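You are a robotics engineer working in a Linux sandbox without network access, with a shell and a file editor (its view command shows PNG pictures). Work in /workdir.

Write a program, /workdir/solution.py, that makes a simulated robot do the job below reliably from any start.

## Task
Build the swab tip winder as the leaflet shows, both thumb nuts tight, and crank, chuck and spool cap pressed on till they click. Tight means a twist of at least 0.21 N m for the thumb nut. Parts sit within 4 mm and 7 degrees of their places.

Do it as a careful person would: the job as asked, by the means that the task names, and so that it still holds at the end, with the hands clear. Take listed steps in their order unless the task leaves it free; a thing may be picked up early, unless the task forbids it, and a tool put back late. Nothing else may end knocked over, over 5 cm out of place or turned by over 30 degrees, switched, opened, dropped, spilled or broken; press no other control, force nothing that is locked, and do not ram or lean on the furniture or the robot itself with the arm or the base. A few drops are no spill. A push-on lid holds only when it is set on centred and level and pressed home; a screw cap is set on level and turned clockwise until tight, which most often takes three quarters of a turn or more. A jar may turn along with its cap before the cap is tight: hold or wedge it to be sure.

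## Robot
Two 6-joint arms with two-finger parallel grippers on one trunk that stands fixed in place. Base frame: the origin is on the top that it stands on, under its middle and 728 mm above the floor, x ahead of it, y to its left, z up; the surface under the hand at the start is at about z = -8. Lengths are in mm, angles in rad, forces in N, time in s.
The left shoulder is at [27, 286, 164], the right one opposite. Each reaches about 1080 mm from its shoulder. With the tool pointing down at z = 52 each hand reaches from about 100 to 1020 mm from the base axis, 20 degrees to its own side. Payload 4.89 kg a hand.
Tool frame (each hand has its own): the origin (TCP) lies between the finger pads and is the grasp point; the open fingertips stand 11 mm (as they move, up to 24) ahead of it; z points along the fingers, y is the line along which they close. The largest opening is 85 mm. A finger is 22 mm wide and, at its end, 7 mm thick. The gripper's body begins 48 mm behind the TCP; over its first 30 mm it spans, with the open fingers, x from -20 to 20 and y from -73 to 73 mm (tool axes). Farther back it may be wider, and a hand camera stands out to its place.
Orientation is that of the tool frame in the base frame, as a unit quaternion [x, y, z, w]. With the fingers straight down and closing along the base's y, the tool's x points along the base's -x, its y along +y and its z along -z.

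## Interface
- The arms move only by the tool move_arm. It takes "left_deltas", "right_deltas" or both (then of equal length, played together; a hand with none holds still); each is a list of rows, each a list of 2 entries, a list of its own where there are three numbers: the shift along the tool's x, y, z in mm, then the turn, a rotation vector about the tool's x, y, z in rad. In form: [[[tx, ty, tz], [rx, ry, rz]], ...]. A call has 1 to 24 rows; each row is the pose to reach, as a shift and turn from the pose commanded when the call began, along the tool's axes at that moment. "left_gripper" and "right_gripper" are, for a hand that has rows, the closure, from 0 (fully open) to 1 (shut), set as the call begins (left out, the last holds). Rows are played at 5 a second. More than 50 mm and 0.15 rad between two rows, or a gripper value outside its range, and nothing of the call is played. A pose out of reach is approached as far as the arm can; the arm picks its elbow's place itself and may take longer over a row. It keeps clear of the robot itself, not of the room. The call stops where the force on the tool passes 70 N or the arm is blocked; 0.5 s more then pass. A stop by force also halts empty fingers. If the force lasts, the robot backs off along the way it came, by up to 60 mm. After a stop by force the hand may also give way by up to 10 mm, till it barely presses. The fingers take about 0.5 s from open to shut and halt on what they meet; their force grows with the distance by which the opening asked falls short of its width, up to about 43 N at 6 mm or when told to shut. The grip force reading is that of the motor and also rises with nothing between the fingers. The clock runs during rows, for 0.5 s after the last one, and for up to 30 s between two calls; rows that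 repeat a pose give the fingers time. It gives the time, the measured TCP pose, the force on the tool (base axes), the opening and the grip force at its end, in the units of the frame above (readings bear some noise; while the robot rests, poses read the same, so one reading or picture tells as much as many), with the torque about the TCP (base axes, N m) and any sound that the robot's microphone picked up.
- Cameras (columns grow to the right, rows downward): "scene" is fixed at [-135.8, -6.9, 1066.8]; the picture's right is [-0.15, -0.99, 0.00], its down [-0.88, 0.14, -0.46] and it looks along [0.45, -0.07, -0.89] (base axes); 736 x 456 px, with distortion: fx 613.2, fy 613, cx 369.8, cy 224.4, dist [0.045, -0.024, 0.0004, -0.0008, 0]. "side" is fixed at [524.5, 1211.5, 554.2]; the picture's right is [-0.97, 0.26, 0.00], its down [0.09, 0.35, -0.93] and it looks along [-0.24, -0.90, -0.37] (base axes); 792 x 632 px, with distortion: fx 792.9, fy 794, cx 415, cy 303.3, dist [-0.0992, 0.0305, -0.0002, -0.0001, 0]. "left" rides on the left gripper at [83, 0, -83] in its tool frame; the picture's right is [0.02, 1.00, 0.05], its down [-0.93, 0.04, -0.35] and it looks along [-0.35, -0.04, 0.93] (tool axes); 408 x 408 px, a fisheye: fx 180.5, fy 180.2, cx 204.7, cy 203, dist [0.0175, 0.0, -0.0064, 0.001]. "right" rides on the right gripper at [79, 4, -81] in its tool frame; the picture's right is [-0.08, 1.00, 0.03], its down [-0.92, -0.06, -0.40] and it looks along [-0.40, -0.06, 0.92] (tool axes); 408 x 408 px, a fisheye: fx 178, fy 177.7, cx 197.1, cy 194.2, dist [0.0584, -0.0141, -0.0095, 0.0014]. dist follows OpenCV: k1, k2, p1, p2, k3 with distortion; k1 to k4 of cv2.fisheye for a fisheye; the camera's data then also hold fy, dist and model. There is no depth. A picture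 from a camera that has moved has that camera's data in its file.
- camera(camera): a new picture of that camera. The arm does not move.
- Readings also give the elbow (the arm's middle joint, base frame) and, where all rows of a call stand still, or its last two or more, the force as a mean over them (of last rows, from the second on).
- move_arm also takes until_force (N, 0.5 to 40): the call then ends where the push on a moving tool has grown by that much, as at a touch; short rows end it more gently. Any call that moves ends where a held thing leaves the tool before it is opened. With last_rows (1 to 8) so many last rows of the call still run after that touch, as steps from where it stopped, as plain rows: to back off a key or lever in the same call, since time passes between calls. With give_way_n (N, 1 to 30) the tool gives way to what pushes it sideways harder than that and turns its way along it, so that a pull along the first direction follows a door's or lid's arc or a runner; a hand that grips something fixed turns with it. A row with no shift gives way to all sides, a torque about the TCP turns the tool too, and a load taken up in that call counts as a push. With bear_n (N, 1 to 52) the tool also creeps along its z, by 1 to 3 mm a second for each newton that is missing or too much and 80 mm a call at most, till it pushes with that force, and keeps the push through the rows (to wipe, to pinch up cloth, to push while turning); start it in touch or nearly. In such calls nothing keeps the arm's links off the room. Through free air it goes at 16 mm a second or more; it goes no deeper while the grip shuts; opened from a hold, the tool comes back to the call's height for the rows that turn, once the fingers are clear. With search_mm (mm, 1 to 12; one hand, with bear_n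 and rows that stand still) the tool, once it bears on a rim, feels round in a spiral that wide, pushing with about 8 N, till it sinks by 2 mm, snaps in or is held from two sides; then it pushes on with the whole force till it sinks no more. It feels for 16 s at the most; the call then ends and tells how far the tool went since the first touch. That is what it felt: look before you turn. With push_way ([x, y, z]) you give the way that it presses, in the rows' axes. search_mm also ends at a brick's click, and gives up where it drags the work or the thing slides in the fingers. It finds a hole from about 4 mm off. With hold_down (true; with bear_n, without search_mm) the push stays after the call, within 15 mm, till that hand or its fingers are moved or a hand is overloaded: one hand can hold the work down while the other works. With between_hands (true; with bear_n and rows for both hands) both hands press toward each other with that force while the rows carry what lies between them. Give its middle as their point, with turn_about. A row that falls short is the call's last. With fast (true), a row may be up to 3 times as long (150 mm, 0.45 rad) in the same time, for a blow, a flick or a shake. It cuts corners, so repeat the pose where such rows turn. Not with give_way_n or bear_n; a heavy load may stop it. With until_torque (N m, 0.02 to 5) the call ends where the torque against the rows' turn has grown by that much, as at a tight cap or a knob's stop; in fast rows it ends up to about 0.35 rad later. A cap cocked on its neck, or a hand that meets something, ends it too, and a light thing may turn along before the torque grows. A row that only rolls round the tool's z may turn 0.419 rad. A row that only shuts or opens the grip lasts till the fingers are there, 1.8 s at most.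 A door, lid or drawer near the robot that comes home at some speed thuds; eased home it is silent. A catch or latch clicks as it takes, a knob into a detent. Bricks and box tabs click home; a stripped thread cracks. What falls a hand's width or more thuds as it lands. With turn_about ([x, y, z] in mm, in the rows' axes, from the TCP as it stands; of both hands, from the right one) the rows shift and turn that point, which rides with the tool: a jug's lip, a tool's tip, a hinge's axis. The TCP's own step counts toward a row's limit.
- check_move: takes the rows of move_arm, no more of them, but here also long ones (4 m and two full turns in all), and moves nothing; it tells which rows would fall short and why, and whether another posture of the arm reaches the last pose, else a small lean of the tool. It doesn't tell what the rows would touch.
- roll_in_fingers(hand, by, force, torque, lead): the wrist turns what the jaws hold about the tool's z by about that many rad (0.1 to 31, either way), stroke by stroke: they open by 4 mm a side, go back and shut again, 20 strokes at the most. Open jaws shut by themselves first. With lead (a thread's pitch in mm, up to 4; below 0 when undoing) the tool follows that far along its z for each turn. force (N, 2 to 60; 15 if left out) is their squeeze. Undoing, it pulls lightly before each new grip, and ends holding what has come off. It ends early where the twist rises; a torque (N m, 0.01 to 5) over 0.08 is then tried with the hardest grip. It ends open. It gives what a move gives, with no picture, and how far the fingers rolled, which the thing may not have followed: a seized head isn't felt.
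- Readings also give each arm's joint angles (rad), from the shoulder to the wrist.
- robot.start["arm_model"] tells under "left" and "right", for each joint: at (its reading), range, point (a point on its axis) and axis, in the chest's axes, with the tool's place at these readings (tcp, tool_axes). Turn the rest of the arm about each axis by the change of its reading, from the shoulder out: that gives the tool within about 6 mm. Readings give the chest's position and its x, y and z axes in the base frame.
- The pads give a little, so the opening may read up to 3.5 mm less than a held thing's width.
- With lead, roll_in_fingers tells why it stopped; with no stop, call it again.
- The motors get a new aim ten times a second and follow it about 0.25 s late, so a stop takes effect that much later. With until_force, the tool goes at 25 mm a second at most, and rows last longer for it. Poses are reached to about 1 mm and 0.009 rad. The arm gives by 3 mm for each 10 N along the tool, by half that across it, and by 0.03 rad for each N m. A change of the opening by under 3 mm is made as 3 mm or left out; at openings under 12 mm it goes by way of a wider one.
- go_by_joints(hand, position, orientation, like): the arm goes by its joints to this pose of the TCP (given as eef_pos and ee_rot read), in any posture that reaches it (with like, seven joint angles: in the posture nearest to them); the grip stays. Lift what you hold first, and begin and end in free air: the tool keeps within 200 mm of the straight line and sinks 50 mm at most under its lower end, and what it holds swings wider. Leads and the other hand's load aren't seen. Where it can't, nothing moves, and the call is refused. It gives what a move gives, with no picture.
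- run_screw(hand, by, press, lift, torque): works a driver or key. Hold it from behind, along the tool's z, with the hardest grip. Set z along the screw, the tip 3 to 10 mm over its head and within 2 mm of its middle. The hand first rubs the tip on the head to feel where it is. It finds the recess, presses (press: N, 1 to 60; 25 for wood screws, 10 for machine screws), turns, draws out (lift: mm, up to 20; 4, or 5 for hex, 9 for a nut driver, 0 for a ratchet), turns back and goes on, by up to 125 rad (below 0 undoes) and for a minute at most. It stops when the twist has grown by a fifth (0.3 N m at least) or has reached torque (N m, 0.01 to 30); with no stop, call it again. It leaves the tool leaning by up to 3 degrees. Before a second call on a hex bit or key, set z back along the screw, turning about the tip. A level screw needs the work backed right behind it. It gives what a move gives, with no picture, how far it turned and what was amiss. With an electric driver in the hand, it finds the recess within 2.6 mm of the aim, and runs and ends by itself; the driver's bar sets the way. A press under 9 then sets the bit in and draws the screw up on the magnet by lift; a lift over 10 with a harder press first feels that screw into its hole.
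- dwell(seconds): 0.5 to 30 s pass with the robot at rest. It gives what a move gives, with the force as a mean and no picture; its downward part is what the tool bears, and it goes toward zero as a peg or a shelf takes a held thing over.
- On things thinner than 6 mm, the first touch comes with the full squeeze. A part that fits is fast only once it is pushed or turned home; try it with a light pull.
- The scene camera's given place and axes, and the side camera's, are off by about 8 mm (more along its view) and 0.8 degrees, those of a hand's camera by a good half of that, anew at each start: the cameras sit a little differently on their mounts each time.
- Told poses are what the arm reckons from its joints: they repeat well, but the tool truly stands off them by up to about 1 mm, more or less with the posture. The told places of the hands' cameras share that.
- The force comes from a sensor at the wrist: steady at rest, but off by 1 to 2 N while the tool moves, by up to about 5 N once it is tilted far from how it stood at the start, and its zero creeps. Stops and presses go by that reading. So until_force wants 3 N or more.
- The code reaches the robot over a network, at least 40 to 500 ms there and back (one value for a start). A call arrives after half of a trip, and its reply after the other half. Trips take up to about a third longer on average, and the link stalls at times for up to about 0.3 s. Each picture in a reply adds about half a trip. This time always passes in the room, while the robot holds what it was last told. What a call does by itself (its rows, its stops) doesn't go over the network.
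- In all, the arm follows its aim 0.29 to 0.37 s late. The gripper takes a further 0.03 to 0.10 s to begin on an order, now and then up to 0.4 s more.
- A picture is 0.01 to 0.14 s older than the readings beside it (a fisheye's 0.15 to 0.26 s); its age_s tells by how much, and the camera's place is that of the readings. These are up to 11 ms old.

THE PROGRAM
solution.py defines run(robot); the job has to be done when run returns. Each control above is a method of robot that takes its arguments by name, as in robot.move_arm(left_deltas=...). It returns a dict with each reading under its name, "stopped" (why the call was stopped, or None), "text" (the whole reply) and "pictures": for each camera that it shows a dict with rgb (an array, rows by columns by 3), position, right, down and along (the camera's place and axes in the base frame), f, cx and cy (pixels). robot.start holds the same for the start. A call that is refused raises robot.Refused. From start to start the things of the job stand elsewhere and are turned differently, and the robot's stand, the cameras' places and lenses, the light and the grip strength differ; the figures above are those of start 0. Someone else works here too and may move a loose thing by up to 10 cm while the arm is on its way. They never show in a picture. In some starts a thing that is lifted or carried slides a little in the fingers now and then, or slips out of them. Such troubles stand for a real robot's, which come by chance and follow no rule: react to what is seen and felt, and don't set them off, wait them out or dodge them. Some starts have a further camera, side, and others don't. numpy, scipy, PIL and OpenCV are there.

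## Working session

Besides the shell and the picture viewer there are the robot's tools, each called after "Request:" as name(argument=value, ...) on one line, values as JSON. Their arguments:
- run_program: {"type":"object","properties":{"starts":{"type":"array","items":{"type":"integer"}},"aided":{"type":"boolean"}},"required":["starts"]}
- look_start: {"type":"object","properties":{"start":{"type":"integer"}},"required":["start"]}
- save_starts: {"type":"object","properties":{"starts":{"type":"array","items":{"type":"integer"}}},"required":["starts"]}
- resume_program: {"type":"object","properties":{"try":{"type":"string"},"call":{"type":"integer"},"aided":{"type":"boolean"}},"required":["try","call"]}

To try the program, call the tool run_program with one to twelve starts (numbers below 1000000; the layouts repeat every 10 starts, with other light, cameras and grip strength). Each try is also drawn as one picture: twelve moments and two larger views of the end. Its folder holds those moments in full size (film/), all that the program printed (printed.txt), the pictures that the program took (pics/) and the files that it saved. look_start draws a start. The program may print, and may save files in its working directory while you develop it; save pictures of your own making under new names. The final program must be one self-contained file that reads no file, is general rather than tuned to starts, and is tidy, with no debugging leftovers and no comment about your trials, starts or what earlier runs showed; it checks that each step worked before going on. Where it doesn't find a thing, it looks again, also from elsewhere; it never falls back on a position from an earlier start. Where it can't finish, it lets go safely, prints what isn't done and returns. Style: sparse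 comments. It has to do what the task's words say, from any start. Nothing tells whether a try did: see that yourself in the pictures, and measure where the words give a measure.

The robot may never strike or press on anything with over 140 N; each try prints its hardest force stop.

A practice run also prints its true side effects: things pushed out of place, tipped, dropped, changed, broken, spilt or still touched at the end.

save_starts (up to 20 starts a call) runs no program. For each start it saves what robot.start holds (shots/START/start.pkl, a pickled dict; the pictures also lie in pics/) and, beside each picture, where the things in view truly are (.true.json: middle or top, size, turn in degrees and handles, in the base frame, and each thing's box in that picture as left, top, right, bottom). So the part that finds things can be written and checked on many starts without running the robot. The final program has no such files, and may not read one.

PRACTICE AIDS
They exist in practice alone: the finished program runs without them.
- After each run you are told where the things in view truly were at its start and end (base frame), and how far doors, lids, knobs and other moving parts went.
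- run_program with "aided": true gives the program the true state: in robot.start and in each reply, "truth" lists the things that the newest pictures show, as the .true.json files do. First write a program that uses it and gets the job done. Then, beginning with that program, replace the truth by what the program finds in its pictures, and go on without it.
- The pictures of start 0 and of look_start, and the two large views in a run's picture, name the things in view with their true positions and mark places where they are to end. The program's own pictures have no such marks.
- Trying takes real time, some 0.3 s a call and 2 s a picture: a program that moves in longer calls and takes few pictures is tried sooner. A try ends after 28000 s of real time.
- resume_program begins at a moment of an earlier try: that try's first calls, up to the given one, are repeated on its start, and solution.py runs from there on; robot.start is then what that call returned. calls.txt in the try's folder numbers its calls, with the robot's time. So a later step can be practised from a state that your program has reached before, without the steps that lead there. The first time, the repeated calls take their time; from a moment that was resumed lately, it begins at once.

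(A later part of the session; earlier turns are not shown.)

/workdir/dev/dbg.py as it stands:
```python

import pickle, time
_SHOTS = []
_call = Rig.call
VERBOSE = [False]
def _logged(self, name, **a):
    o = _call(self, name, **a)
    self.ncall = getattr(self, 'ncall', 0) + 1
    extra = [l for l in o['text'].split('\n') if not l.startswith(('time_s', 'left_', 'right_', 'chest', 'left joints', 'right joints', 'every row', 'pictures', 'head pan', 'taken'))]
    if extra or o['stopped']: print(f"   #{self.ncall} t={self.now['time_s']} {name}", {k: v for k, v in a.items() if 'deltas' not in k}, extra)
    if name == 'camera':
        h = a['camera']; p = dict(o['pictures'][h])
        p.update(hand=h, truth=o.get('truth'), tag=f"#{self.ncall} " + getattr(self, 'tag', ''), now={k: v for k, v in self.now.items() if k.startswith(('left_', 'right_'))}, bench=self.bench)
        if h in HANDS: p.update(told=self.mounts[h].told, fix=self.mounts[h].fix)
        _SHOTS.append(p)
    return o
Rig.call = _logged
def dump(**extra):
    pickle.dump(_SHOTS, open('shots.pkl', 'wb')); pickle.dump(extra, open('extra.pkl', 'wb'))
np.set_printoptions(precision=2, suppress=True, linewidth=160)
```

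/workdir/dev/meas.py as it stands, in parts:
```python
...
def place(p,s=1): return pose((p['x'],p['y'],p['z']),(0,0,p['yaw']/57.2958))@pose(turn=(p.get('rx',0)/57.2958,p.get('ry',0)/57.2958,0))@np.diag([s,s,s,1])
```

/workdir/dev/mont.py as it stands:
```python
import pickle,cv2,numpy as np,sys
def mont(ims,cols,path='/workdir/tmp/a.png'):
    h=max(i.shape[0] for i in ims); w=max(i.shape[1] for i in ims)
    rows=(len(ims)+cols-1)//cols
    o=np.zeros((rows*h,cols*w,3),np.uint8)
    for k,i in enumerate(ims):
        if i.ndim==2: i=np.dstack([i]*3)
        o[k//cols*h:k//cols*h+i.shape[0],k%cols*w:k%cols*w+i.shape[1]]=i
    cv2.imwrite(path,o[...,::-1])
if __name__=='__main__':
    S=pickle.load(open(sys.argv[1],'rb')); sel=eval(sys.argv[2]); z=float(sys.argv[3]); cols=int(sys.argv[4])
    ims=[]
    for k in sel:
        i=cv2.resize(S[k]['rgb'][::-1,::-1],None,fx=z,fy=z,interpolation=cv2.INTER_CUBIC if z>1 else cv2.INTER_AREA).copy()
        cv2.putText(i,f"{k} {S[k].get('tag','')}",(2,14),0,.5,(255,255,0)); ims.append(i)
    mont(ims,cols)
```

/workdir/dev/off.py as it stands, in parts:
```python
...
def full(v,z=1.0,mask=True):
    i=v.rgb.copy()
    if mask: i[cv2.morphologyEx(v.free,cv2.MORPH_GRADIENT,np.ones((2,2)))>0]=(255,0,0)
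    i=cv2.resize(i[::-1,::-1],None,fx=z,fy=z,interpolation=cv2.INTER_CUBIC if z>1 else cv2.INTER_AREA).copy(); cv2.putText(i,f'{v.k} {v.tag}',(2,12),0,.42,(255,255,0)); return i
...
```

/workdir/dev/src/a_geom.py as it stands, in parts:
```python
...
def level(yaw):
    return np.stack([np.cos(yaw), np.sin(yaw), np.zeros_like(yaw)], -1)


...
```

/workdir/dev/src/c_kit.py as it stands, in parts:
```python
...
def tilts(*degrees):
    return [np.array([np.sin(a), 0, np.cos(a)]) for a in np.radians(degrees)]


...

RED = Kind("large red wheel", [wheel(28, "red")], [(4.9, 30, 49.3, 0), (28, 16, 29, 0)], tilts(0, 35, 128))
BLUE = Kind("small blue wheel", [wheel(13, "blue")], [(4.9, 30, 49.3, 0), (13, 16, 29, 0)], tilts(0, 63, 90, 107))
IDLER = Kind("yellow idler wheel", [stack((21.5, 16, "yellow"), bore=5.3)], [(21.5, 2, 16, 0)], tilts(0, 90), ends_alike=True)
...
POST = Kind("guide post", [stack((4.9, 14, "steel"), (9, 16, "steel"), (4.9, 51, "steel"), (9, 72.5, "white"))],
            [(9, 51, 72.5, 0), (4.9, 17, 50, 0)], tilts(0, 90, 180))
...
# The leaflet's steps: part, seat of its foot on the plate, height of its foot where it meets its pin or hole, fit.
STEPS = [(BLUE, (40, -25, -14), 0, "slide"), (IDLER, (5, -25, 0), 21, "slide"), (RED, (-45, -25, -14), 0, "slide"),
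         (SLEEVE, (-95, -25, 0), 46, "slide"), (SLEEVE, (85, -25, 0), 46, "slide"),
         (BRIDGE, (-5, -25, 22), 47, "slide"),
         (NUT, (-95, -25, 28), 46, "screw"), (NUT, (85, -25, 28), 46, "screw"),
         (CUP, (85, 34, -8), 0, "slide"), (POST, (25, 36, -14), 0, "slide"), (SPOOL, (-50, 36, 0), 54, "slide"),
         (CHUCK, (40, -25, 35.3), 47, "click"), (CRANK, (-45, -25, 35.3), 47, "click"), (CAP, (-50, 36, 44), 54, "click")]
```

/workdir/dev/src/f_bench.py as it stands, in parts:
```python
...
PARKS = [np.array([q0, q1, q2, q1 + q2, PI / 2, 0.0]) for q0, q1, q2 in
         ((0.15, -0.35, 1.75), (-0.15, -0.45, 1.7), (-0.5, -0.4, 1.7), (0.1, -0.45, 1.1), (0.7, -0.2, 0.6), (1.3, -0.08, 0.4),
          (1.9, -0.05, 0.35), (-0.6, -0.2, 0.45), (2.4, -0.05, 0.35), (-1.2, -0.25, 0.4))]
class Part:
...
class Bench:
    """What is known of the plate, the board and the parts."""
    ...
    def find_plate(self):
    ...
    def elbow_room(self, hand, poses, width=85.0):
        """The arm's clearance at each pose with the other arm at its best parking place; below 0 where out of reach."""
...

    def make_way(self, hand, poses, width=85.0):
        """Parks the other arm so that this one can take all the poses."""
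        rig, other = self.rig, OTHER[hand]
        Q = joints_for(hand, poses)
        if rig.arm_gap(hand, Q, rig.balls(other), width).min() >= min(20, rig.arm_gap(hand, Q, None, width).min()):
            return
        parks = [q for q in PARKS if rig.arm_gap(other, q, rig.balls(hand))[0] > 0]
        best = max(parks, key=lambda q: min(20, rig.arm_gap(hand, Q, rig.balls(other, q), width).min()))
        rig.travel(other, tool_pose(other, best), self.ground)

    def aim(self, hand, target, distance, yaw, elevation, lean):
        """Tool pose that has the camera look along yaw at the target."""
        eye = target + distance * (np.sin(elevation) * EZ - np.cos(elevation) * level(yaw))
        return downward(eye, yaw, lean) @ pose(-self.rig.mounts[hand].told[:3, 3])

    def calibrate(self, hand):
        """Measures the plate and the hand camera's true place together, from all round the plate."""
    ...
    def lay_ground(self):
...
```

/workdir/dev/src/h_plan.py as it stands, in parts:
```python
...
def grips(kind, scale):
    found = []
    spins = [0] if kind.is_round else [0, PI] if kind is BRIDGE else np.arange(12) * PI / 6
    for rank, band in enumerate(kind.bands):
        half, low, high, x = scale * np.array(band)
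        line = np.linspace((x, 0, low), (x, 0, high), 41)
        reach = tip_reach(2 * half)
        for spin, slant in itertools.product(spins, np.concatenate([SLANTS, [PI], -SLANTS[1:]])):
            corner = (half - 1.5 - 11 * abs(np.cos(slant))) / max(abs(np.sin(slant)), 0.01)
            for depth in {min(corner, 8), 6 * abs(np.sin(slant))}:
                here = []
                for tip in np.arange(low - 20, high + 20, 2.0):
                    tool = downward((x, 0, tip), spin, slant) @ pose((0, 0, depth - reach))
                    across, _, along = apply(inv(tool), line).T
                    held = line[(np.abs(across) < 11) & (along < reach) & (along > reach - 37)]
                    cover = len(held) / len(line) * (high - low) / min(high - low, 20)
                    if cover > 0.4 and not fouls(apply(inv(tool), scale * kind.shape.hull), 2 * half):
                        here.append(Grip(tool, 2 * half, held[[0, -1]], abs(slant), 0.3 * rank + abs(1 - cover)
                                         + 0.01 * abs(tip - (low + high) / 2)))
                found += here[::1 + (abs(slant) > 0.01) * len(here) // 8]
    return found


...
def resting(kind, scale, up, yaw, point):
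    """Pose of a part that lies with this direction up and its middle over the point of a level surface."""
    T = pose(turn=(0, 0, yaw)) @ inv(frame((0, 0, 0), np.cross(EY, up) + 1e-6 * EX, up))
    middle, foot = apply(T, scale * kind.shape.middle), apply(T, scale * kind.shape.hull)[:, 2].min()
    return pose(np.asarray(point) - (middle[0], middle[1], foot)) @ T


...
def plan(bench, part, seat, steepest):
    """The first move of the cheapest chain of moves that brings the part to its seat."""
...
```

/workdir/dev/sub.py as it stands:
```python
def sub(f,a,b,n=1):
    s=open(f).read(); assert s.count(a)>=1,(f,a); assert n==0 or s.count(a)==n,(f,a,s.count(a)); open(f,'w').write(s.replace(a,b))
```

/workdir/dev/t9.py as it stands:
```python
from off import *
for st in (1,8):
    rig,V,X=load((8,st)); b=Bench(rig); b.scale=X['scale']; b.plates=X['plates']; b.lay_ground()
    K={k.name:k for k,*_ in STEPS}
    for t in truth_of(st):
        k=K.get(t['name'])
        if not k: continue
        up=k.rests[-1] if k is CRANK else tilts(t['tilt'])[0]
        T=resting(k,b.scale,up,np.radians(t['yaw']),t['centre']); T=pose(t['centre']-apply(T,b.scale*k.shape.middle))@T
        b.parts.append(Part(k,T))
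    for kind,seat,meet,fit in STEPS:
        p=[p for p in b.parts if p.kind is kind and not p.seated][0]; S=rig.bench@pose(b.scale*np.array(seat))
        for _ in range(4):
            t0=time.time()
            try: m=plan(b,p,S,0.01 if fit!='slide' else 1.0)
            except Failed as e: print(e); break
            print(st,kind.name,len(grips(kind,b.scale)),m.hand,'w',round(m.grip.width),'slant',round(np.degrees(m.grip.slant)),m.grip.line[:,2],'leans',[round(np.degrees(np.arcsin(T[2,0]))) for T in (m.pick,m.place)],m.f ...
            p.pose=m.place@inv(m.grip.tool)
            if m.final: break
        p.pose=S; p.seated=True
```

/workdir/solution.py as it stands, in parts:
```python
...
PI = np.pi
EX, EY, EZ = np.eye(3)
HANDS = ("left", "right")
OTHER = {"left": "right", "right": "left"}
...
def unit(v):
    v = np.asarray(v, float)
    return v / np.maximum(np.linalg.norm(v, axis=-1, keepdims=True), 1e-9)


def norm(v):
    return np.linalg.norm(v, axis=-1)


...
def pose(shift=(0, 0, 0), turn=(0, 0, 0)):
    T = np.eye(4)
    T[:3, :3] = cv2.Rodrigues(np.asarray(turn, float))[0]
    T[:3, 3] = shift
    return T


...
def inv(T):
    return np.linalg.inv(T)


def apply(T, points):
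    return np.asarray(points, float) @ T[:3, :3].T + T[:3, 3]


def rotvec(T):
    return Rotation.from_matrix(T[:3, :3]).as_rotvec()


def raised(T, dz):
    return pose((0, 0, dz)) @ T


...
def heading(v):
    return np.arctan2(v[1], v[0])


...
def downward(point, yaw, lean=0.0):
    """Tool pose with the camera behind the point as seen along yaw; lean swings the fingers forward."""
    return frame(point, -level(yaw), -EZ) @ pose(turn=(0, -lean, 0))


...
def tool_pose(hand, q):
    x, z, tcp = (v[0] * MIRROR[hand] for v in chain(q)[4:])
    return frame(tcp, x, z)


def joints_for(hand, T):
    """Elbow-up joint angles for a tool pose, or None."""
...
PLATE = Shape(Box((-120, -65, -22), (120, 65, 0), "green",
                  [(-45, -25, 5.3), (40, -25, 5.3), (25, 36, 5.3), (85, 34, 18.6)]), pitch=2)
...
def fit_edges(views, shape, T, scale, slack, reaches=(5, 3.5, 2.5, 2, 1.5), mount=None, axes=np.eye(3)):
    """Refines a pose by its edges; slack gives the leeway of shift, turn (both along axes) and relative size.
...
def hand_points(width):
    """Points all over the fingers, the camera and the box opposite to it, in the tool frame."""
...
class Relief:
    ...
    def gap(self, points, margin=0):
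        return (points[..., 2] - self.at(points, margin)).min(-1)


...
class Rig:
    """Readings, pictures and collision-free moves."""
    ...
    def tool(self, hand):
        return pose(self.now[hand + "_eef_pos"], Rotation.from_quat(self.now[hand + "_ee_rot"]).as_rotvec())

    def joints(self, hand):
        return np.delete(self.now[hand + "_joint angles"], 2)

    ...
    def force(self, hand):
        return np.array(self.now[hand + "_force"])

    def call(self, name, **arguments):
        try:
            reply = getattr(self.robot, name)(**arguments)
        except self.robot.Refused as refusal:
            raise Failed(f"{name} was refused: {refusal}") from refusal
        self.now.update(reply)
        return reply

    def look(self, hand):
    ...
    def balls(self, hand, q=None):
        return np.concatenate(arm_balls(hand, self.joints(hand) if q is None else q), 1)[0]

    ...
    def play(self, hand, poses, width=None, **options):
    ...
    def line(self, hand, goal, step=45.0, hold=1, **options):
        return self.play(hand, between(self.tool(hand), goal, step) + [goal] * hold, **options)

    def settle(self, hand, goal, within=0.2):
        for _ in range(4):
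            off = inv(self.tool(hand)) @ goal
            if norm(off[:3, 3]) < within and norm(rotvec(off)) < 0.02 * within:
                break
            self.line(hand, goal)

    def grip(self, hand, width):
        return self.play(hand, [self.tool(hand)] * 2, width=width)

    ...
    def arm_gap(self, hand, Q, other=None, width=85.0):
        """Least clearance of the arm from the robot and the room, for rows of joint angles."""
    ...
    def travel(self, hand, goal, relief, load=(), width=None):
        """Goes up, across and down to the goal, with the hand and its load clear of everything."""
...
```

```bash
cd /workdir/dev; python3 - <<'E'
from sub import sub
sub('src/h_plan.py',"    spins = [0] if kind.is_round else [0, PI] if kind is BRIDGE else np.arange(12) * PI / 6\n",
"    spins = {0} if kind.is_round else {*(np.arange(4) * PI / 4), *(heading(up) % PI for up in kind.rests)}\n    spins |= {a + PI for a in spins if not kind.is_round}\n")
open('src/f_bench.py','a').write('''
    def viewpoints(self, hand, target, count, first=None):
        """Tool poses for close looks at the target, from directions as far apart as the arm allows."""
        relief, poses = self.relief(), []
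        for (distance, elevation, lean), yaw in itertools.product(
                ((135, 0.85, 0.6), (150, 1.15, 0.3), (170, 1.3, 0), (190, 1.75, -0.4)), np.arange(20) * PI / 10):
            T = self.aim(hand, target, distance, yaw, elevation, lean)
            poses.append(raised(T, max(0, 15 - relief.gap(apply(T, hand_points(85)), 16))))
        poses = np.array(poses)
        room = self.elbow_room(hand, poses)
        poses, room = poses[room > 8], room[room > 8]
        sights = apply(poses, self.rig.mounts[hand].told[None, :3, 3])[:, 0] - target
        taken = [EZ if first is None else unit(apply(first, self.rig.mounts[hand].told[:3, 3]) - target)]
        chosen = []
        for _ in range(min(count, len(poses))):
            k = np.argmax(np.minimum(cdist(unit(sights), taken).min(1), 1.0) - norm(sights) / 250 + room / 300)
            chosen.append(poses[k])
            taken.append(unit(sights[k]))
        return sorted(chosen, key=lambda T: np.abs(joints_for(hand, T) - self.rig.joints(hand)).max())
''')
E
python3 t9.py | grep -i crank
cat > e6.py <<'E'


def truth_parts(b, robot):
    K={k.name:k for k,*_ in STEPS}; things={}
    for tr in [robot.start['truth']]+[s['truth'] for s in _SHOTS]:
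        for t in tr:
            if t['name'] in K: things[(t['name'],tuple(np.round(np.array(t['centre'])/10)))]=t
    for t in things.values():
        k=K[t['name']]; up=k.rests[-1] if k is CRANK else tilts(t['tilt'])[0]
        T=resting(k,b.scale,up,np.radians(t['yaw']),t['centre']); T=pose(t['centre']-apply(T,b.scale*k.shape.middle))@T
        b.parts.append(Part(k,T)); b.parts[-1].t=t

def true_of(rig,kind,near):
    c=[t for t in _SHOTS[-1]['truth'] if t['name']==kind.name]
    if not c: return None
    t=min(c,key=lambda t:norm(t['centre']-near)); return t['centre'],t['tilt'],t['yaw'],t['foot_top_z']

def inspect(b,hand,part,first=None,search=False):
    rig=b.rig; kind=part.kind; views=[]; mid=apply(part.pose,b.scale*kind.shape.middle)
    P=b.viewpoints(hand,mid,3 if search else 2,first); b.make_way(hand,P)
    for T in P: rig.travel(hand,T,b.relief(),width=85); views.append(rig.look(hand))
    if search:
        C=[]
        for up in (kind.rests[-2:] if kind is CRANK and part.pose[2,2]<.5 else [part.pose[2,:3]]):
            for yaw in (np.arange(0,6.28,.26) if kind is not BRIDGE else heading(part.pose[:3,0])+np.array([0,PI])):
                T=resting(kind,b.scale,up,yaw,mid); T=pose(mid-apply(T,b.scale*kind.shape.middle))@T
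                C.append(fit_edges(views,kind.shape,T,b.scale,(2,2,2,0,0,.2,0),(5,3,2)))
        part.pose=max(C,key=lambda c:c[2])[0]
    return views

def refit(b,part,views):
    up=part.pose[2,2]>.999; r=0 if up else .05
    part.pose,_,share=fit_edges(views,part.kind.shape,part.pose,b.scale,(3,3,3,r,r,0 if up and part.kind.is_round else .1,0))
    return share

def run(robot):
    rig=Rig(robot); b=Bench(rig)
    try:
        b.find_plate()
        for h in HANDS: b.calibrate(h)
        b.lay_ground(); rig.call('camera',camera='scene'); truth_parts(b,robot); print(len(b.parts),b.scale,[b.plates[h][:3,3] for h in HANDS])
        for w in (70,50,30,20,10,0,85): rig.grip('right',w); print('w',w,rig.now['right_grip_width'],end='; ')
        s=b.scale
        for kind,seat,meet,fit in STEPS:
            part=[p for p in b.parts if p.kind is kind and not p.seated][0]; rig.tag=kind.name; print('==',kind.name,'#',rig.ncall,rig.now['time_s'])
            steep=0.01 if fit!='slide' else 1.0
            for n in range(3):
                S=rig.bench@pose(s*np.array(seat),(0,0,PI*(kind is CRANK)))
                if part.pose[2,2]<.999 or not kind.is_round:
                    mid=apply(part.pose,s*kind.shape.middle)
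                    refit(b,part,inspect(b,'left' if mid[1]<0 and mid[0]<330 else 'right',part,search=True))
                m=plan(b,part,S,steep); h=m.hand; G=inv(part.pose)@m.pick
                views=inspect(b,h,part,raised(m.pick,30)); refit(b,part,views)
                b.make_way(h,[m.pick,raised(m.pick,80),m.place])
                rig.travel(h,raised(part.pose@G,30),b.relief(),width=m.grip.width+10); views.append(rig.look(h)); share=refit(b,part,views)
                P0=part.pose; part.pose=fit_edges(views[-1:],kind.shape,part.pose,s,(1,1,0,0,0,0,0),(2,1.5))[0]
                mid=apply(part.pose,s*kind.shape.middle)
                print(h,'slant',round(np.degrees(m.grip.slant)),'fit',mid,round(share,2),'last',(part.pose-P0)[:2,3],'true',true_of(rig,kind,mid))
                pick=part.pose@G; rig.settle(h,raised(pick,30)); rig.line(h,pick,until_force=6); e=inv(pick)@rig.tool(h); rig.settle(h,pick)
                rig.grip(h,0); e2=inv(pick)@rig.tool(h); print(' pick err',e[:3,3],np.degrees(rotvec(e)),e2[:3,3],'width',rig.now[h+'_grip_width'],round(m.grip.width,1),rig.now[h+'_gripper_force'],rig.force(h))
                def inhand(H):
                    v=rig.look(h); T,_,sh=fit_edges([v],kind.shape,v.tool@H,s,(2,2,0,0,0,0 if kind.is_round else .03,0),(4,2.5,1.5),axes=v.tool[:3,:3]); D=inv(v.tool)@T
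                    return v,(D-H)[:3,3],np.degrees(rotvec(D@inv(H))),round(sh,2)
                H=inv(m.grip.tool); print(' held',*inhand(H)[1:])
                load=apply(H,s*kind.shape.hull[::5]); rel=b.relief(part)
                rig.line(h,raised(rig.tool(h),20),step=8,hold=0)
                if not m.final:
                    rig.travel(h,raised(m.place,8),rel,load); print(' held',*inhand(H)[1:])
                    rig.line(h,raised(m.place,-3),step=1.5,until_force=3); print(' staged',(rig.tool(h)-m.place)[:3,3],rig.force(h))
                    rig.grip(h,m.grip.width+10); rig.line(h,raised(m.place,50)); rig.look(h); part.pose=m.place@H; mid=apply(part.pose,s*kind.shape.middle); print(' at',mid,true_of(rig,kind,mid))
                    continue
                L=inv(rig.bench)@m.place; up=s*(meet-seat[2])
                rig.travel(h,raised(b.plates[h]@L,up+4),rel,load); v,*r=inhand(H); print(' held',*r)
                P,_,sh=fit_edges([v],PLATE,b.plates[h],s,(2,2,0,0,0,0,0),(3,2,1.5)); print(' plate shift',(P-b.plates[h])[:3,3],round(sh,2))
                goal=P@L; rig.settle(h,raised(goal,up+3)); f0=rig.force(h)
                def st(w): print(' ',w,(rig.tool(h)-goal)[:3,3],rig.force(h)-f0,rig.now[h+'_moment'])
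                rig.line(h,raised(goal,-3),step=2.5,until_force=5); st('down')
                if (rig.tool(h)-goal)[2,3]>2.5 and (fit=='slide' or (rig.tool(h)-goal)[2,3]>up-2):
                    rig.play(h,[rig.tool(h)]*3,bear_n=10,search_mm=3,push_way=(-rig.tool(h)[2,:3]).tolist()); st('search')
                if fit=='screw':
                    for k in range(5):
                        o=rig.call('roll_in_fingers',hand=h,by=25,force=20,torque=.3,lead=1.5); st('roll'); rig.look(h); print(true_of(rig,kind,goal[:3,3]))
                        if 'twist' in o['text'] or 'tight' in o['text']: break
                if fit=='click':
                    for F in (15,30,45): rig.play(h,[rig.tool(h)]*8,bear_n=F); st('press')
                rig.grip(h,m.grip.width+10); rig.line(h,raised(goal,up+10)); rig.look(h)
                part.pose=S; part.seated=True; mid=apply(S,s*kind.shape.middle); print(' seat',mid,true_of(rig,kind,mid)); break
    except Failed as e: print('FAILED',e)
    finally:
        dump(plates=b.plates,scale=b.scale,fix={h:rig.mounts[h].fix for h in HANDS})
E
cat src/[a-z]_*.py dbg.py e6.py > ../solution.py; python3 -c "import ast;ast.parse(open('../solution.py').read())"
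```

```text
1 hand crank 4004 right w 22 slant 90 [ 0.   12.92] leans [0, 0] False 11.2
1 hand crank 4004 right w 12 slant 35 [27.34 36.28] leans [55, -35] False 6.2
1 hand crank 4004 left w 22 slant 0 [ 4.13 20.67] leans [0, 0] True 0.4
8 hand crank 4226 right w 12 slant 90 [23.2  37.84] leans [0, 0] False 11.5
8 hand crank 4226 right w 12 slant 41 [29.85 37.84] leans [49, -41] False 6.4
8 hand crank 4226 right w 23 slant 0 [ 4.31 21.56] leans [0, 0] True 0.4
```

Request:
run_program(starts=[2,4], aided=true)

```text
start 2: the program ran to its end; ended at 117 s after 69 calls; force stops 0; side effects: none; picture: runs/009_start2/film.png
truly, at the start (base frame, mm): large red wheel middle [113.0, 85.0, 19.0], turned 133.0 degrees; yellow idler wheel middle [299.0, 144.0, 9.0], turned -27.0 degrees; small blue wheel middle [188.0, 205.0, 30.0], turned 20.0 degrees; spacer sleeve middle [212.0, 331.0, 1.0], turned 170.0 degrees; spacer sleeve middle [101.0, 227.0, 12.0], turned 19.0 degrees; bridge bar middle [226.0, 269.0, 16.0], turned -165.0 degrees; cotton spool middle [445.0, -192.0, 21.0], turned 99.0 degrees; guide post middle [377.0, -342.0, 38.0], turned -76.0 degrees; wetting cup middle [229.0, -240.0, 18.0], turned -108.0 degrees; thumb nut middle [313.0, -311.0, 8.0], turned 125.0 degrees; thumb nut middle [456.0, -293.0, 8.0], turned 170.0 degrees; hand crank middle [293.0, -200.0, 10.0], turned 25.0 degrees; brass chuck middle [209.0, -339.0, -1.0], turned -47.0 degrees; orange spool cap middle [273.0, -399.0, 9.0], turned 75.0 degrees; small orange t-shirt middle [587.0, 59.0, 22.0], its own corners (two of the hem, then the upper outer ends) [[511.0, 33.0, -8.0], [579.0, 60.0, -8.0], [658.0, -26.0, -9.0], [515.0, 119.0, -9.0]], the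 middle of its top edge [674.0, 56.0, -5.0], 21% lying open; tip winder leaflet middle [657.0, -334.0, 123.0], turned -74.0 degrees
truly, at the end (base frame, mm): large red wheel middle [113.0, 85.0, 19.0], turned 133.0 degrees; yellow idler wheel middle [299.0, 144.0, 9.0], turned -27.0 degrees; small blue wheel middle [256.0, -1.0, 50.0], turned -122.0 degrees; spacer sleeve middle [212.0, 331.0, 1.0], turned 170.0 degrees; spacer sleeve middle [101.0, 227.0, 12.0], turned 19.0 degrees; bridge bar middle [226.0, 269.0, 16.0], turned -165.0 degrees; cotton spool middle [445.0, -192.0, 21.0], turned 99.0 degrees; guide post middle [377.0, -342.0, 38.0], turned -76.0 degrees; wetting cup middle [229.0, -240.0, 18.0], turned -108.0 degrees; thumb nut middle [313.0, -311.0, 8.0], turned 125.0 degrees; thumb nut middle [456.0, -293.0, 8.0], turned 170.0 degrees; hand crank middle [293.0, -200.0, 10.0], turned 25.0 degrees; brass chuck middle [209.0, -339.0, -1.0], turned -47.0 degrees; orange spool cap middle [273.0, -399.0, 9.0], turned 75.0 degrees; winder base middle [260.0, -50.0, 37.0], turned -76.0 degrees; cream assembly board middle [302.0, -44.0, 3.0], turned -76.0 degrees
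14 0.9269482075612591 [array([260.62, -49.4 ,  21.45]), array([260.46, -50.27,  21.98])]
w 70 70.0; w 50 50.0; w 30 30.1; w 20 20.0; w 10 10.1; w 0 0.0; w 85 84.8; == small blue wheel # 49 80.3
right slant 0 fit [187.63 205.05  29.34] 0.56 last [-0.12 -0.03] true ([188.0, 205.0, 30.0], 0, 20.0, [2.0, 58.0])
 pick err [ 0.11 -0.12 -0.14] [-0.    0.   -0.52] [ 0.14 -0.21  0.96] width 9.2 9.1 42.8 [ 0.  -0.5  0.6]
 held [-0.52  0.02  0.  ] [-0.  0.  0.] 0.46
   #69 t=116.4 move_arm {} ['stopped in row 22 (right hand): the held thing left the tool; the commanded pose is now the measured one']
FAILED the right hand did not get through

start 4: the program ran to its end; ended at 204 s after 113 calls; force stops 0; side effects: none; picture: runs/009_start4/film.png
truly, at the start (base frame, mm): large red wheel middle [259.0, 233.0, 36.0], turned -167.0 degrees; yellow idler wheel middle [404.0, 225.0, 11.0], turned 64.0 degrees; small blue wheel middle [174.0, 245.0, 21.0], turned -118.0 degrees; spacer sleeve middle [366.0, 422.0, 3.0], turned -160.0 degrees; spacer sleeve middle [329.0, 447.0, 3.0], turned 17.0 degrees; bridge bar middle [366.0, 360.0, 18.0], turned -7.0 degrees; cotton spool middle [307.0, -374.0, 12.0], turned -9.0 degrees; guide post middle [237.0, -274.0, 41.0], turned 14.0 degrees; wetting cup middle [193.0, -112.0, 21.0], turned 27.0 degrees; thumb nut middle [91.0, -171.0, -1.0], turned -104.0 degrees; thumb nut middle [330.0, -306.0, 10.0], turned 173.0 degrees; hand crank middle [241.0, -210.0, 14.0], turned -136.0 degrees; brass chuck middle [101.0, -100.0, 1.0], turned -45.0 degrees; orange spool cap middle [366.0, -177.0, 11.0], turned 76.0 degrees; tip winder leaflet middle [487.0, -380.0, 125.0], turned -100.0 degrees; small orange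 t-shirt middle [602.0, 3.0, 24.0], its own corners (two of the hem, then the upper outer ends) [[523.0, 13.0, -6.0], [596.0, 7.0, -6.0], [630.0, -104.0, -7.0], [564.0, 88.0, -7.0]], the middle of its top edge [679.0, -37.0, -3.0], 21% lying open
truly, at the end (base frame, mm): large red wheel middle [259.0, 233.0, 36.0], turned -167.0 degrees; yellow idler wheel middle [236.0, 47.0, 32.0], turned -138.0 degrees; small blue wheel middle [229.0, 15.0, 43.0], turned -86.0 degrees; spacer sleeve middle [366.0, 422.0, 3.0], turned -160.0 degrees; spacer sleeve middle [329.0, 447.0, 3.0], turned 17.0 degrees; bridge bar middle [366.0, 360.0, 18.0], turned -7.0 degrees; cotton spool middle [307.0, -374.0, 12.0], turned -9.0 degrees; guide post middle [237.0, -274.0, 41.0], turned 14.0 degrees; wetting cup middle [193.0, -112.0, 21.0], turned 27.0 degrees; thumb nut middle [91.0, -171.0, -1.0], turned -104.0 degrees; thumb nut middle [330.0, -306.0, 10.0], turned 173.0 degrees; hand crank middle [241.0, -210.0, 13.0], turned -135.0 degrees; brass chuck middle [101.0, -100.0, 1.0], turned -45.0 degrees; orange spool cap middle [366.0, -177.0, 11.0], turned 76.0 degrees
14 0.9545123399240673 [array([260.13,  47.25,  24.01]), array([259.89,  46.98,  24.12])]
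w 70 70.0; w 50 50.0; w 30 30.1; w 20 20.0; w 10 10.1; w 0 0.0; w 85 85.1; == small blue wheel # 49 78.3
right slant 0 fit [174.22 244.3   20.38] 0.61 last [ 0.19 -0.22] true ([174.0, 245.0, 21.0], 0, -118.0, [-8.0, 50.0])
 pick err [ 0.12 -0.1   0.29] [0.24 0.09 0.38] [ 0.3   0.4  -0.61] width 9.2 9.4 40.7 [-0.7  0.2  0.3]
 held [0.17 0.34 0.  ] [-0. -0.  0.] 0.85
 held [0.1  0.42 0.  ] [-0. -0. -0.] 0.46
 plate shift [0.42 0.59 0.  ] 0.85
   #76 t=127.2 move_arm {'until_force': 5} ["stopped in row 4 (right hand): the force on the tool changed by as much as was asked; the commanded pose now lies on the row's line, as far along as the tool got"]
  down [ 0.01  0.42 12.89] [-0.5 -0.1  0.7] [0.03, 0.01, 0.0]
   #77 t=130.8 move_arm {'bear_n': 10, 'search_mm': 3, 'push_way': [0.004609838655646899, 0.004329848455304148, 0.9999800006999755]} ['the right tool went since the first touch: [0.0, -0.8, -9.9]', 'stopped in row 3 (right hand): it sank and bears again, or is held from two sides; the commanded pose is now the measured one']
  search [-0.19 -0.48  2.89] [0.  0.1 1.3] [0.02, 0.01, 0.0]
 seat [228.95  14.31  39.89] ([229.0, 15.0, 43.0], 0, -86.0, [14.0, 72.0])
== yellow idler wheel # 80 133.3
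left slant 0 fit [403.73 225.27  10.19] 0.63 last [-0.27  0.29] true ([404.0, 225.0, 11.0], 0, 64.0, [4.0, 19.0])
 pick err [0.16 0.72 0.82] [-0.12  0.23  0.29] [-0.28 -0.17  0.62] width 40.9 41.0 41.2 [ 0.   0.1 -0.1]
 held [-1.52  0.21  0.  ] [-0.  0.  0.] 0.61
 held [-1.67  0.25 -0.  ] [0. 0. 0.] 0.72
 plate shift [0.29 0.43 0.  ] 0.76
   #108 t=187.6 move_arm {'until_force': 5} ["stopped in row 5 (left hand): the force on the tool changed by as much as was asked; the commanded pose now lies on the row's line, as far along as the tool got"]
  down [-0.29 -0.13 16.22] [-0.4 -0.6 -1.1] [-0.03, 0.0, 0.01]
   #109 t=195.0 move_arm {'bear_n': 10, 'search_mm': 3, 'push_way': [0.001457028162216203, -0.001369086819092043, 0.9999980013331108]} ['the left tool went since the first touch: [0.0, -0.8, -0.2]', 'stopped in row 3 (left hand): it sank and bears again, or is held from two sides; the commanded pose is now the measured one']
  search [-0.09 -1.13 -1.78] [ 0.2  0.6 -0.5] [-0.11, 0.05, 0.02]
 seat [235.54  47.03  31.68] ([236.0, 47.0, 32.0], 0, -138.0, [25.0, 40.0])
== large red wheel # 112 197.6
FAILED no clear way for the right hand
```

```bash
cd /workdir/dev; cat > v1.py <<'E'
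from off import *
run=eval(sys.argv[1]); a,b_=int(sys.argv[2]),int(sys.argv[3])
rig,V,X=load(run,lambda k,s:a<=k<b_)
mont([full(v,float(sys.argv[4]) if len(sys.argv)>4 else 1.1) for v in V],int(sys.argv[5]) if len(sys.argv)>5 else 4)
E
python3 v1.py "(9,4)" 18 30
```

```text
(no output)
```

View /workdir/tmp/a.png

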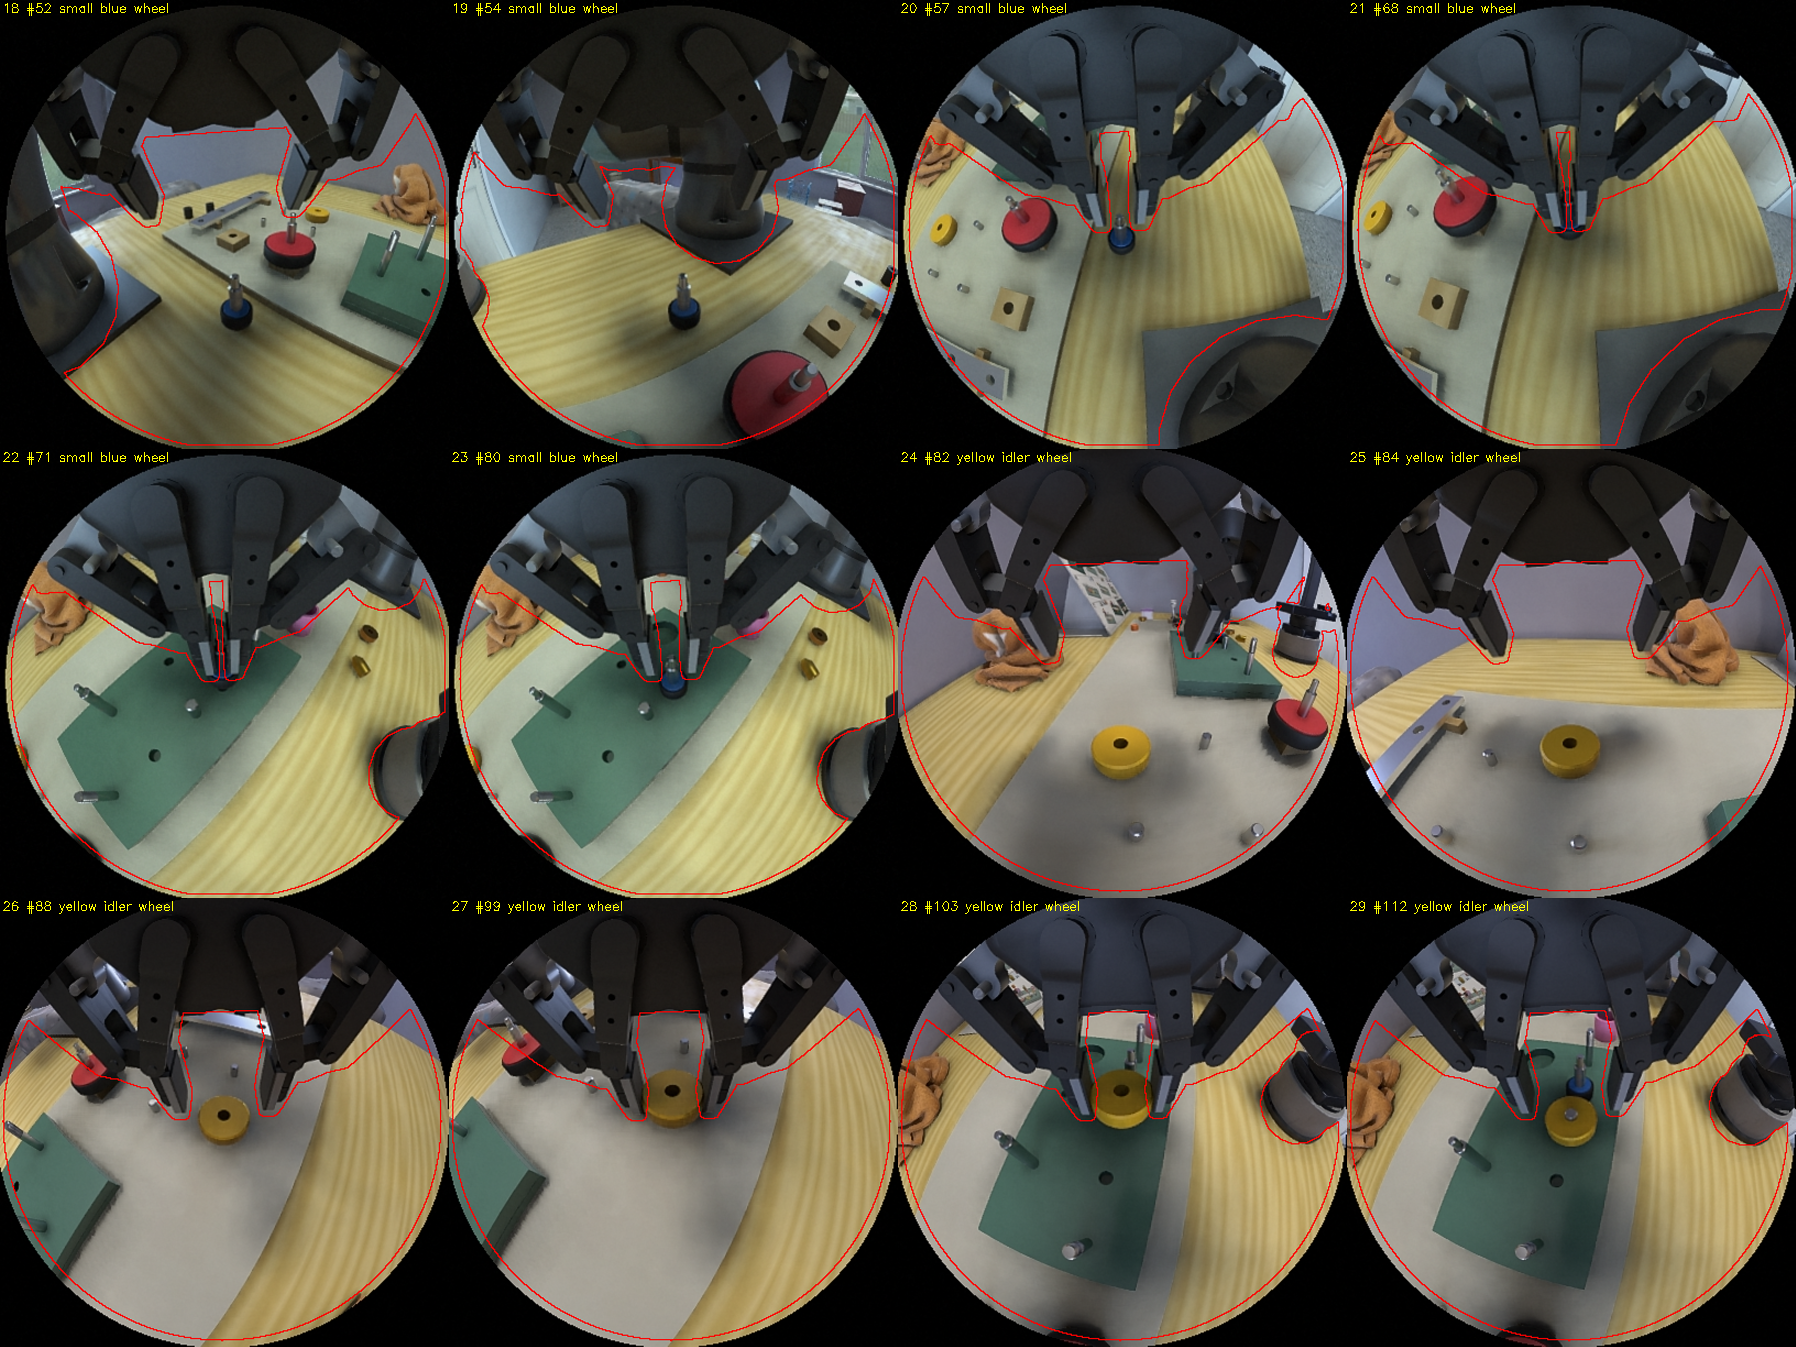

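```bash
cd /workdir/dev; python3 - <<'E'
from sub import sub
s=open('src/f_bench.py').read()
a=s.index("    def make_way"); b=s.index("    def aim")
s=s[:a]+'''    def make_way(self, hand, poses):
        """Parks the other arm so that this one can take all the poses."""
        rig, other = self.rig, OTHER[hand]
        Q, now = joints_for(hand, poses), rig.joints(other)
        parks = [q for q in PARKS if rig.arm_gap(other, q, rig.balls(hand))[0] > 0]
        parks.sort(key=lambda q: np.abs(q - now).max() > 0.05)
        best = max(parks, key=lambda q: min(20, rig.arm_gap(hand, Q, rig.balls(other, q)).min()))
        if np.abs(best - now).max() > 0.05:
            rig.travel(other, tool_pose(other, best), self.relief())

'''+s[b:]
open('src/f_bench.py','w').write(s)
sub('src/c_kit.py',"(BLUE, (40, -25, -14)","(BLUE, (40, -25, -11)")
sub('src/c_kit.py',"(RED, (-45, -25, -14)","(RED, (-45, -25, -11)")
sub('src/c_kit.py',"(POST, (25, 36, -14)","(POST, (25, 36, -11)")
sub('src/c_kit.py',"35.3), 47,","38.3), 50,",2)
sub('src/c_kit.py',"22), 47,","22), 50,")
sub('src/c_kit.py',"[(4.9, 30, 49.3, 0), (13, 16, 29, 0)]","[(13, 16, 29, 0), (4.9, 30, 49.3, 0)]")
sub('src/c_kit.py',"[(4.9, 30, 49.3, 0), (28, 16, 29, 0)]","[(28, 16, 29, 0), (4.9, 30, 49.3, 0)]")
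s=open('e6.py').read()
a=s.index("                S=rig.bench@pose"); b=s.index("    except Failed as e: print('FAILED'")
body=s[a:b]
body=body.replace("                if not m.final:\n","""                if SIDE and m.final and kind.name not in seen:
                    seen.add(kind.name); o=OTHER[h]; sg=1 if h=='left' else -1
                    rig.travel(h,downward((370,40*sg,250),sg*PI/2-sg*.5),rel,load)
                    c=apply(rig.tool(h)@H,s*kind.shape.middle); rig.tag='side '+kind.name
                    for el in (0,-.45):
                        rig.travel(o,b.aim(o,c,165,sg*(PI/2-.3),el,1.0),rel,width=85); rig.look(o); _SHOTS[-1]['part']=rig.tool(h)@H
                    rig.tag=kind.name; rig.travel(o,tool_pose(o,PARKS[0]),rel)
                if not m.final:
""")
body=''.join('    '+l for l in body.splitlines(True))
s=s[:a]+"                try:\n"+body+"""                except Failed as e:
                    print('failed',e); rig.line(h,raised(rig.tool(h),40),width=85); rig.look(h); t=[t for t in _SHOTS[-1]['truth'] if t['name']==kind.name]
                    if not t: raise
                    t=min(t,key=lambda t:norm(t['centre']-rig.tool(h)[:3,3])); print(t)
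                    T=resting(kind,s,tilts(t['tilt'])[0],np.radians(t['yaw']),t['centre']); part.pose=pose(t['centre']-apply(T,s*kind.shape.middle))@T
"""+s[b:]
s=s.replace("        s=b.scale\n","        s=b.scale; seen=set(); SIDE=s>.94\n").replace("range(3):\n                try","range(5):\n                try")
s=s.replace("        for w in (70,50,30,20,10,0,85): rig.grip('right',w); print('w',w,rig.now['right_grip_width'],end='; ')\n","")
open('e6.py','w').write(s)
sub('dbg.py',"""{k: v for k, v in a.items() if 'deltas' not in k}, extra)""","""*(f'{k}={v:.3g}' for k, v in a.items() if isinstance(v, (int, float))), '|', ' | '.join(e.split('; the commanded')[0].replace('the force on the tool changed by as much as was asked', 'touch') for e in extra))""")
E
cat src/[a-z]_*.py dbg.py e6.py > ../solution.py; python3 - <<'E'
from off import *
rig,V,X=load((9,4)); b=Bench(rig)
for h,sg in (('left',1),('right',-1)):
    o=OTHER[h]; T=downward((370,40*sg,250),sg*PI/2-sg*.5); q=joints_for(h,T); print(q)
    for el in (0,-.45):
        U=b.aim(o,T[:3,3]-(0,0,20),165,sg*(PI/2-.3),el,1.0); p=joints_for(o,U); print(p,rig.arm_gap(o,p,rig.balls(h,q)))
E
```

```text
[ 0.61 -0.02  1.84  1.82  1.57  1.68]
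[ 0.3  -0.2   2.51  3.04  0.8  -0.67] [-9.55]
[ 0.35  0.09  2.56  3.41  0.84 -0.62] [41.83]
[ 0.61 -0.02  1.84  1.82  1.57  1.68]
[ 0.31 -0.19  2.5   3.04  0.81 -0.66] [-11.21]
[ 0.35  0.1   2.55  3.4   0.84 -0.62] [40.51]
```

```bash
cd /workdir/dev; python3 - <<'E'
from off import *
rig,V,X=load((9,4)); b=Bench(rig)
h,sg='left',1
o=OTHER[h]; T=downward((370,40*sg,250),sg*PI/2-sg*.5); q=joints_for(h,T)
for d,el,lean in ((150,0,.5),(140,0,.3),(130,-.1,.4),(120,-.1,.6),(120,-.5,1.0),(110,-.5,.8)):
    U=b.aim(o,T[:3,3]-(0,0,20),d,sg*(PI/2-.3),el,lean); p=joints_for(o,U); print(d,el,lean,p,rig.arm_gap(o,p,rig.balls(h,q)),rig.arm_gap(o,p))
for d,el,lean in ((150,0,-1),(140,0,-1.2),(130,-.1,-1.2),(120,-.5,-1.4)):
    c=T[:3,3]-(0,0,20); yaw=PI/2-.3; eye=c+d*(np.sin(el)*EZ-np.cos(el)*level(yaw))
    U=downward(eye,yaw+PI,lean)@pose(-rig.mounts[o].told[:3,3]); p=joints_for(o,U); print(d,el,lean,p,rig.arm_gap(o,p,rig.balls(h,q)),rig.arm_gap(o,p))
for d,el,lean in ((180,-.1,1.1),(190,-.05,1.1),(150,-.5,1.1)):
    U=b.aim(o,T[:3,3]-(0,0,20),d,sg*(PI/2-.3),el,lean); p=joints_for(o,U); print(d,el,lean,p,rig.arm_gap(o,p,rig.balls(h,q)),rig.arm_gap(o,p))
E
```

```text
150 0 0.5 [ 0.53 -0.1   2.25  2.53  1.24 -0.67] [-25.08] [24.77]
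140 0 0.3 [ 0.61 -0.02  2.14  2.36  1.39 -0.64] [-47.88] [45.45]
130 -0.1 0.4 [ 0.59 -0.01  2.18  2.5   1.32 -0.64] [-43.46] [46.89]
120 -0.1 0.6 [ 0.55 -0.02  2.25  2.7   1.19 -0.62] [-36.] [46.77]
120 -0.5 1.0 [ 0.45  0.15  2.44  3.4   0.91 -0.52] [5.78] [47.17]
110 -0.5 0.8 [ 0.53  0.11  2.34  3.1   1.07 -0.56] [-8.37] [47.05]
150 0 -1 [0.05 0.09 2.8  3.38 0.66 2.16] [10.9] [10.9]
140 0 -1.2 [0.08 0.48 2.75 4.   0.53 2.41] [19.81] [19.81]
130 -0.1 -1.2 [0.13 0.57 2.71 4.1  0.56 2.47] [3.45] [3.45]
120 -0.5 -1.4 [0.23 0.96 2.47 4.67 0.55 2.86] [-98.38] [-98.38]
180 -0.1 1.1 [ 0.21 -0.17  2.61  3.2   0.68 -0.68] [15.61] [29.64]
190 -0.05 1.1 [ 0.17 -0.25  2.62  3.1   0.65 -0.73] [19.68] [20.9]
150 -0.5 1.1 [ 0.35  0.18  2.55  3.61  0.79 -0.53] [37.08] [47.31]
```

```bash
cd /workdir/dev; python3 - <<'E'
from sub import sub
sub('e6.py',"for el in (0,-.45):","for d,el in ((180,-.1),(135,-.5)):")
sub('e6.py',"b.aim(o,c,165,sg*(PI/2-.3),el,1.0)","b.aim(o,c,d,sg*(PI/2-.3),el,1.1)")
E
cat src/[a-z]_*.py dbg.py e6.py > ../solution.py
```

```text
(no output)
```

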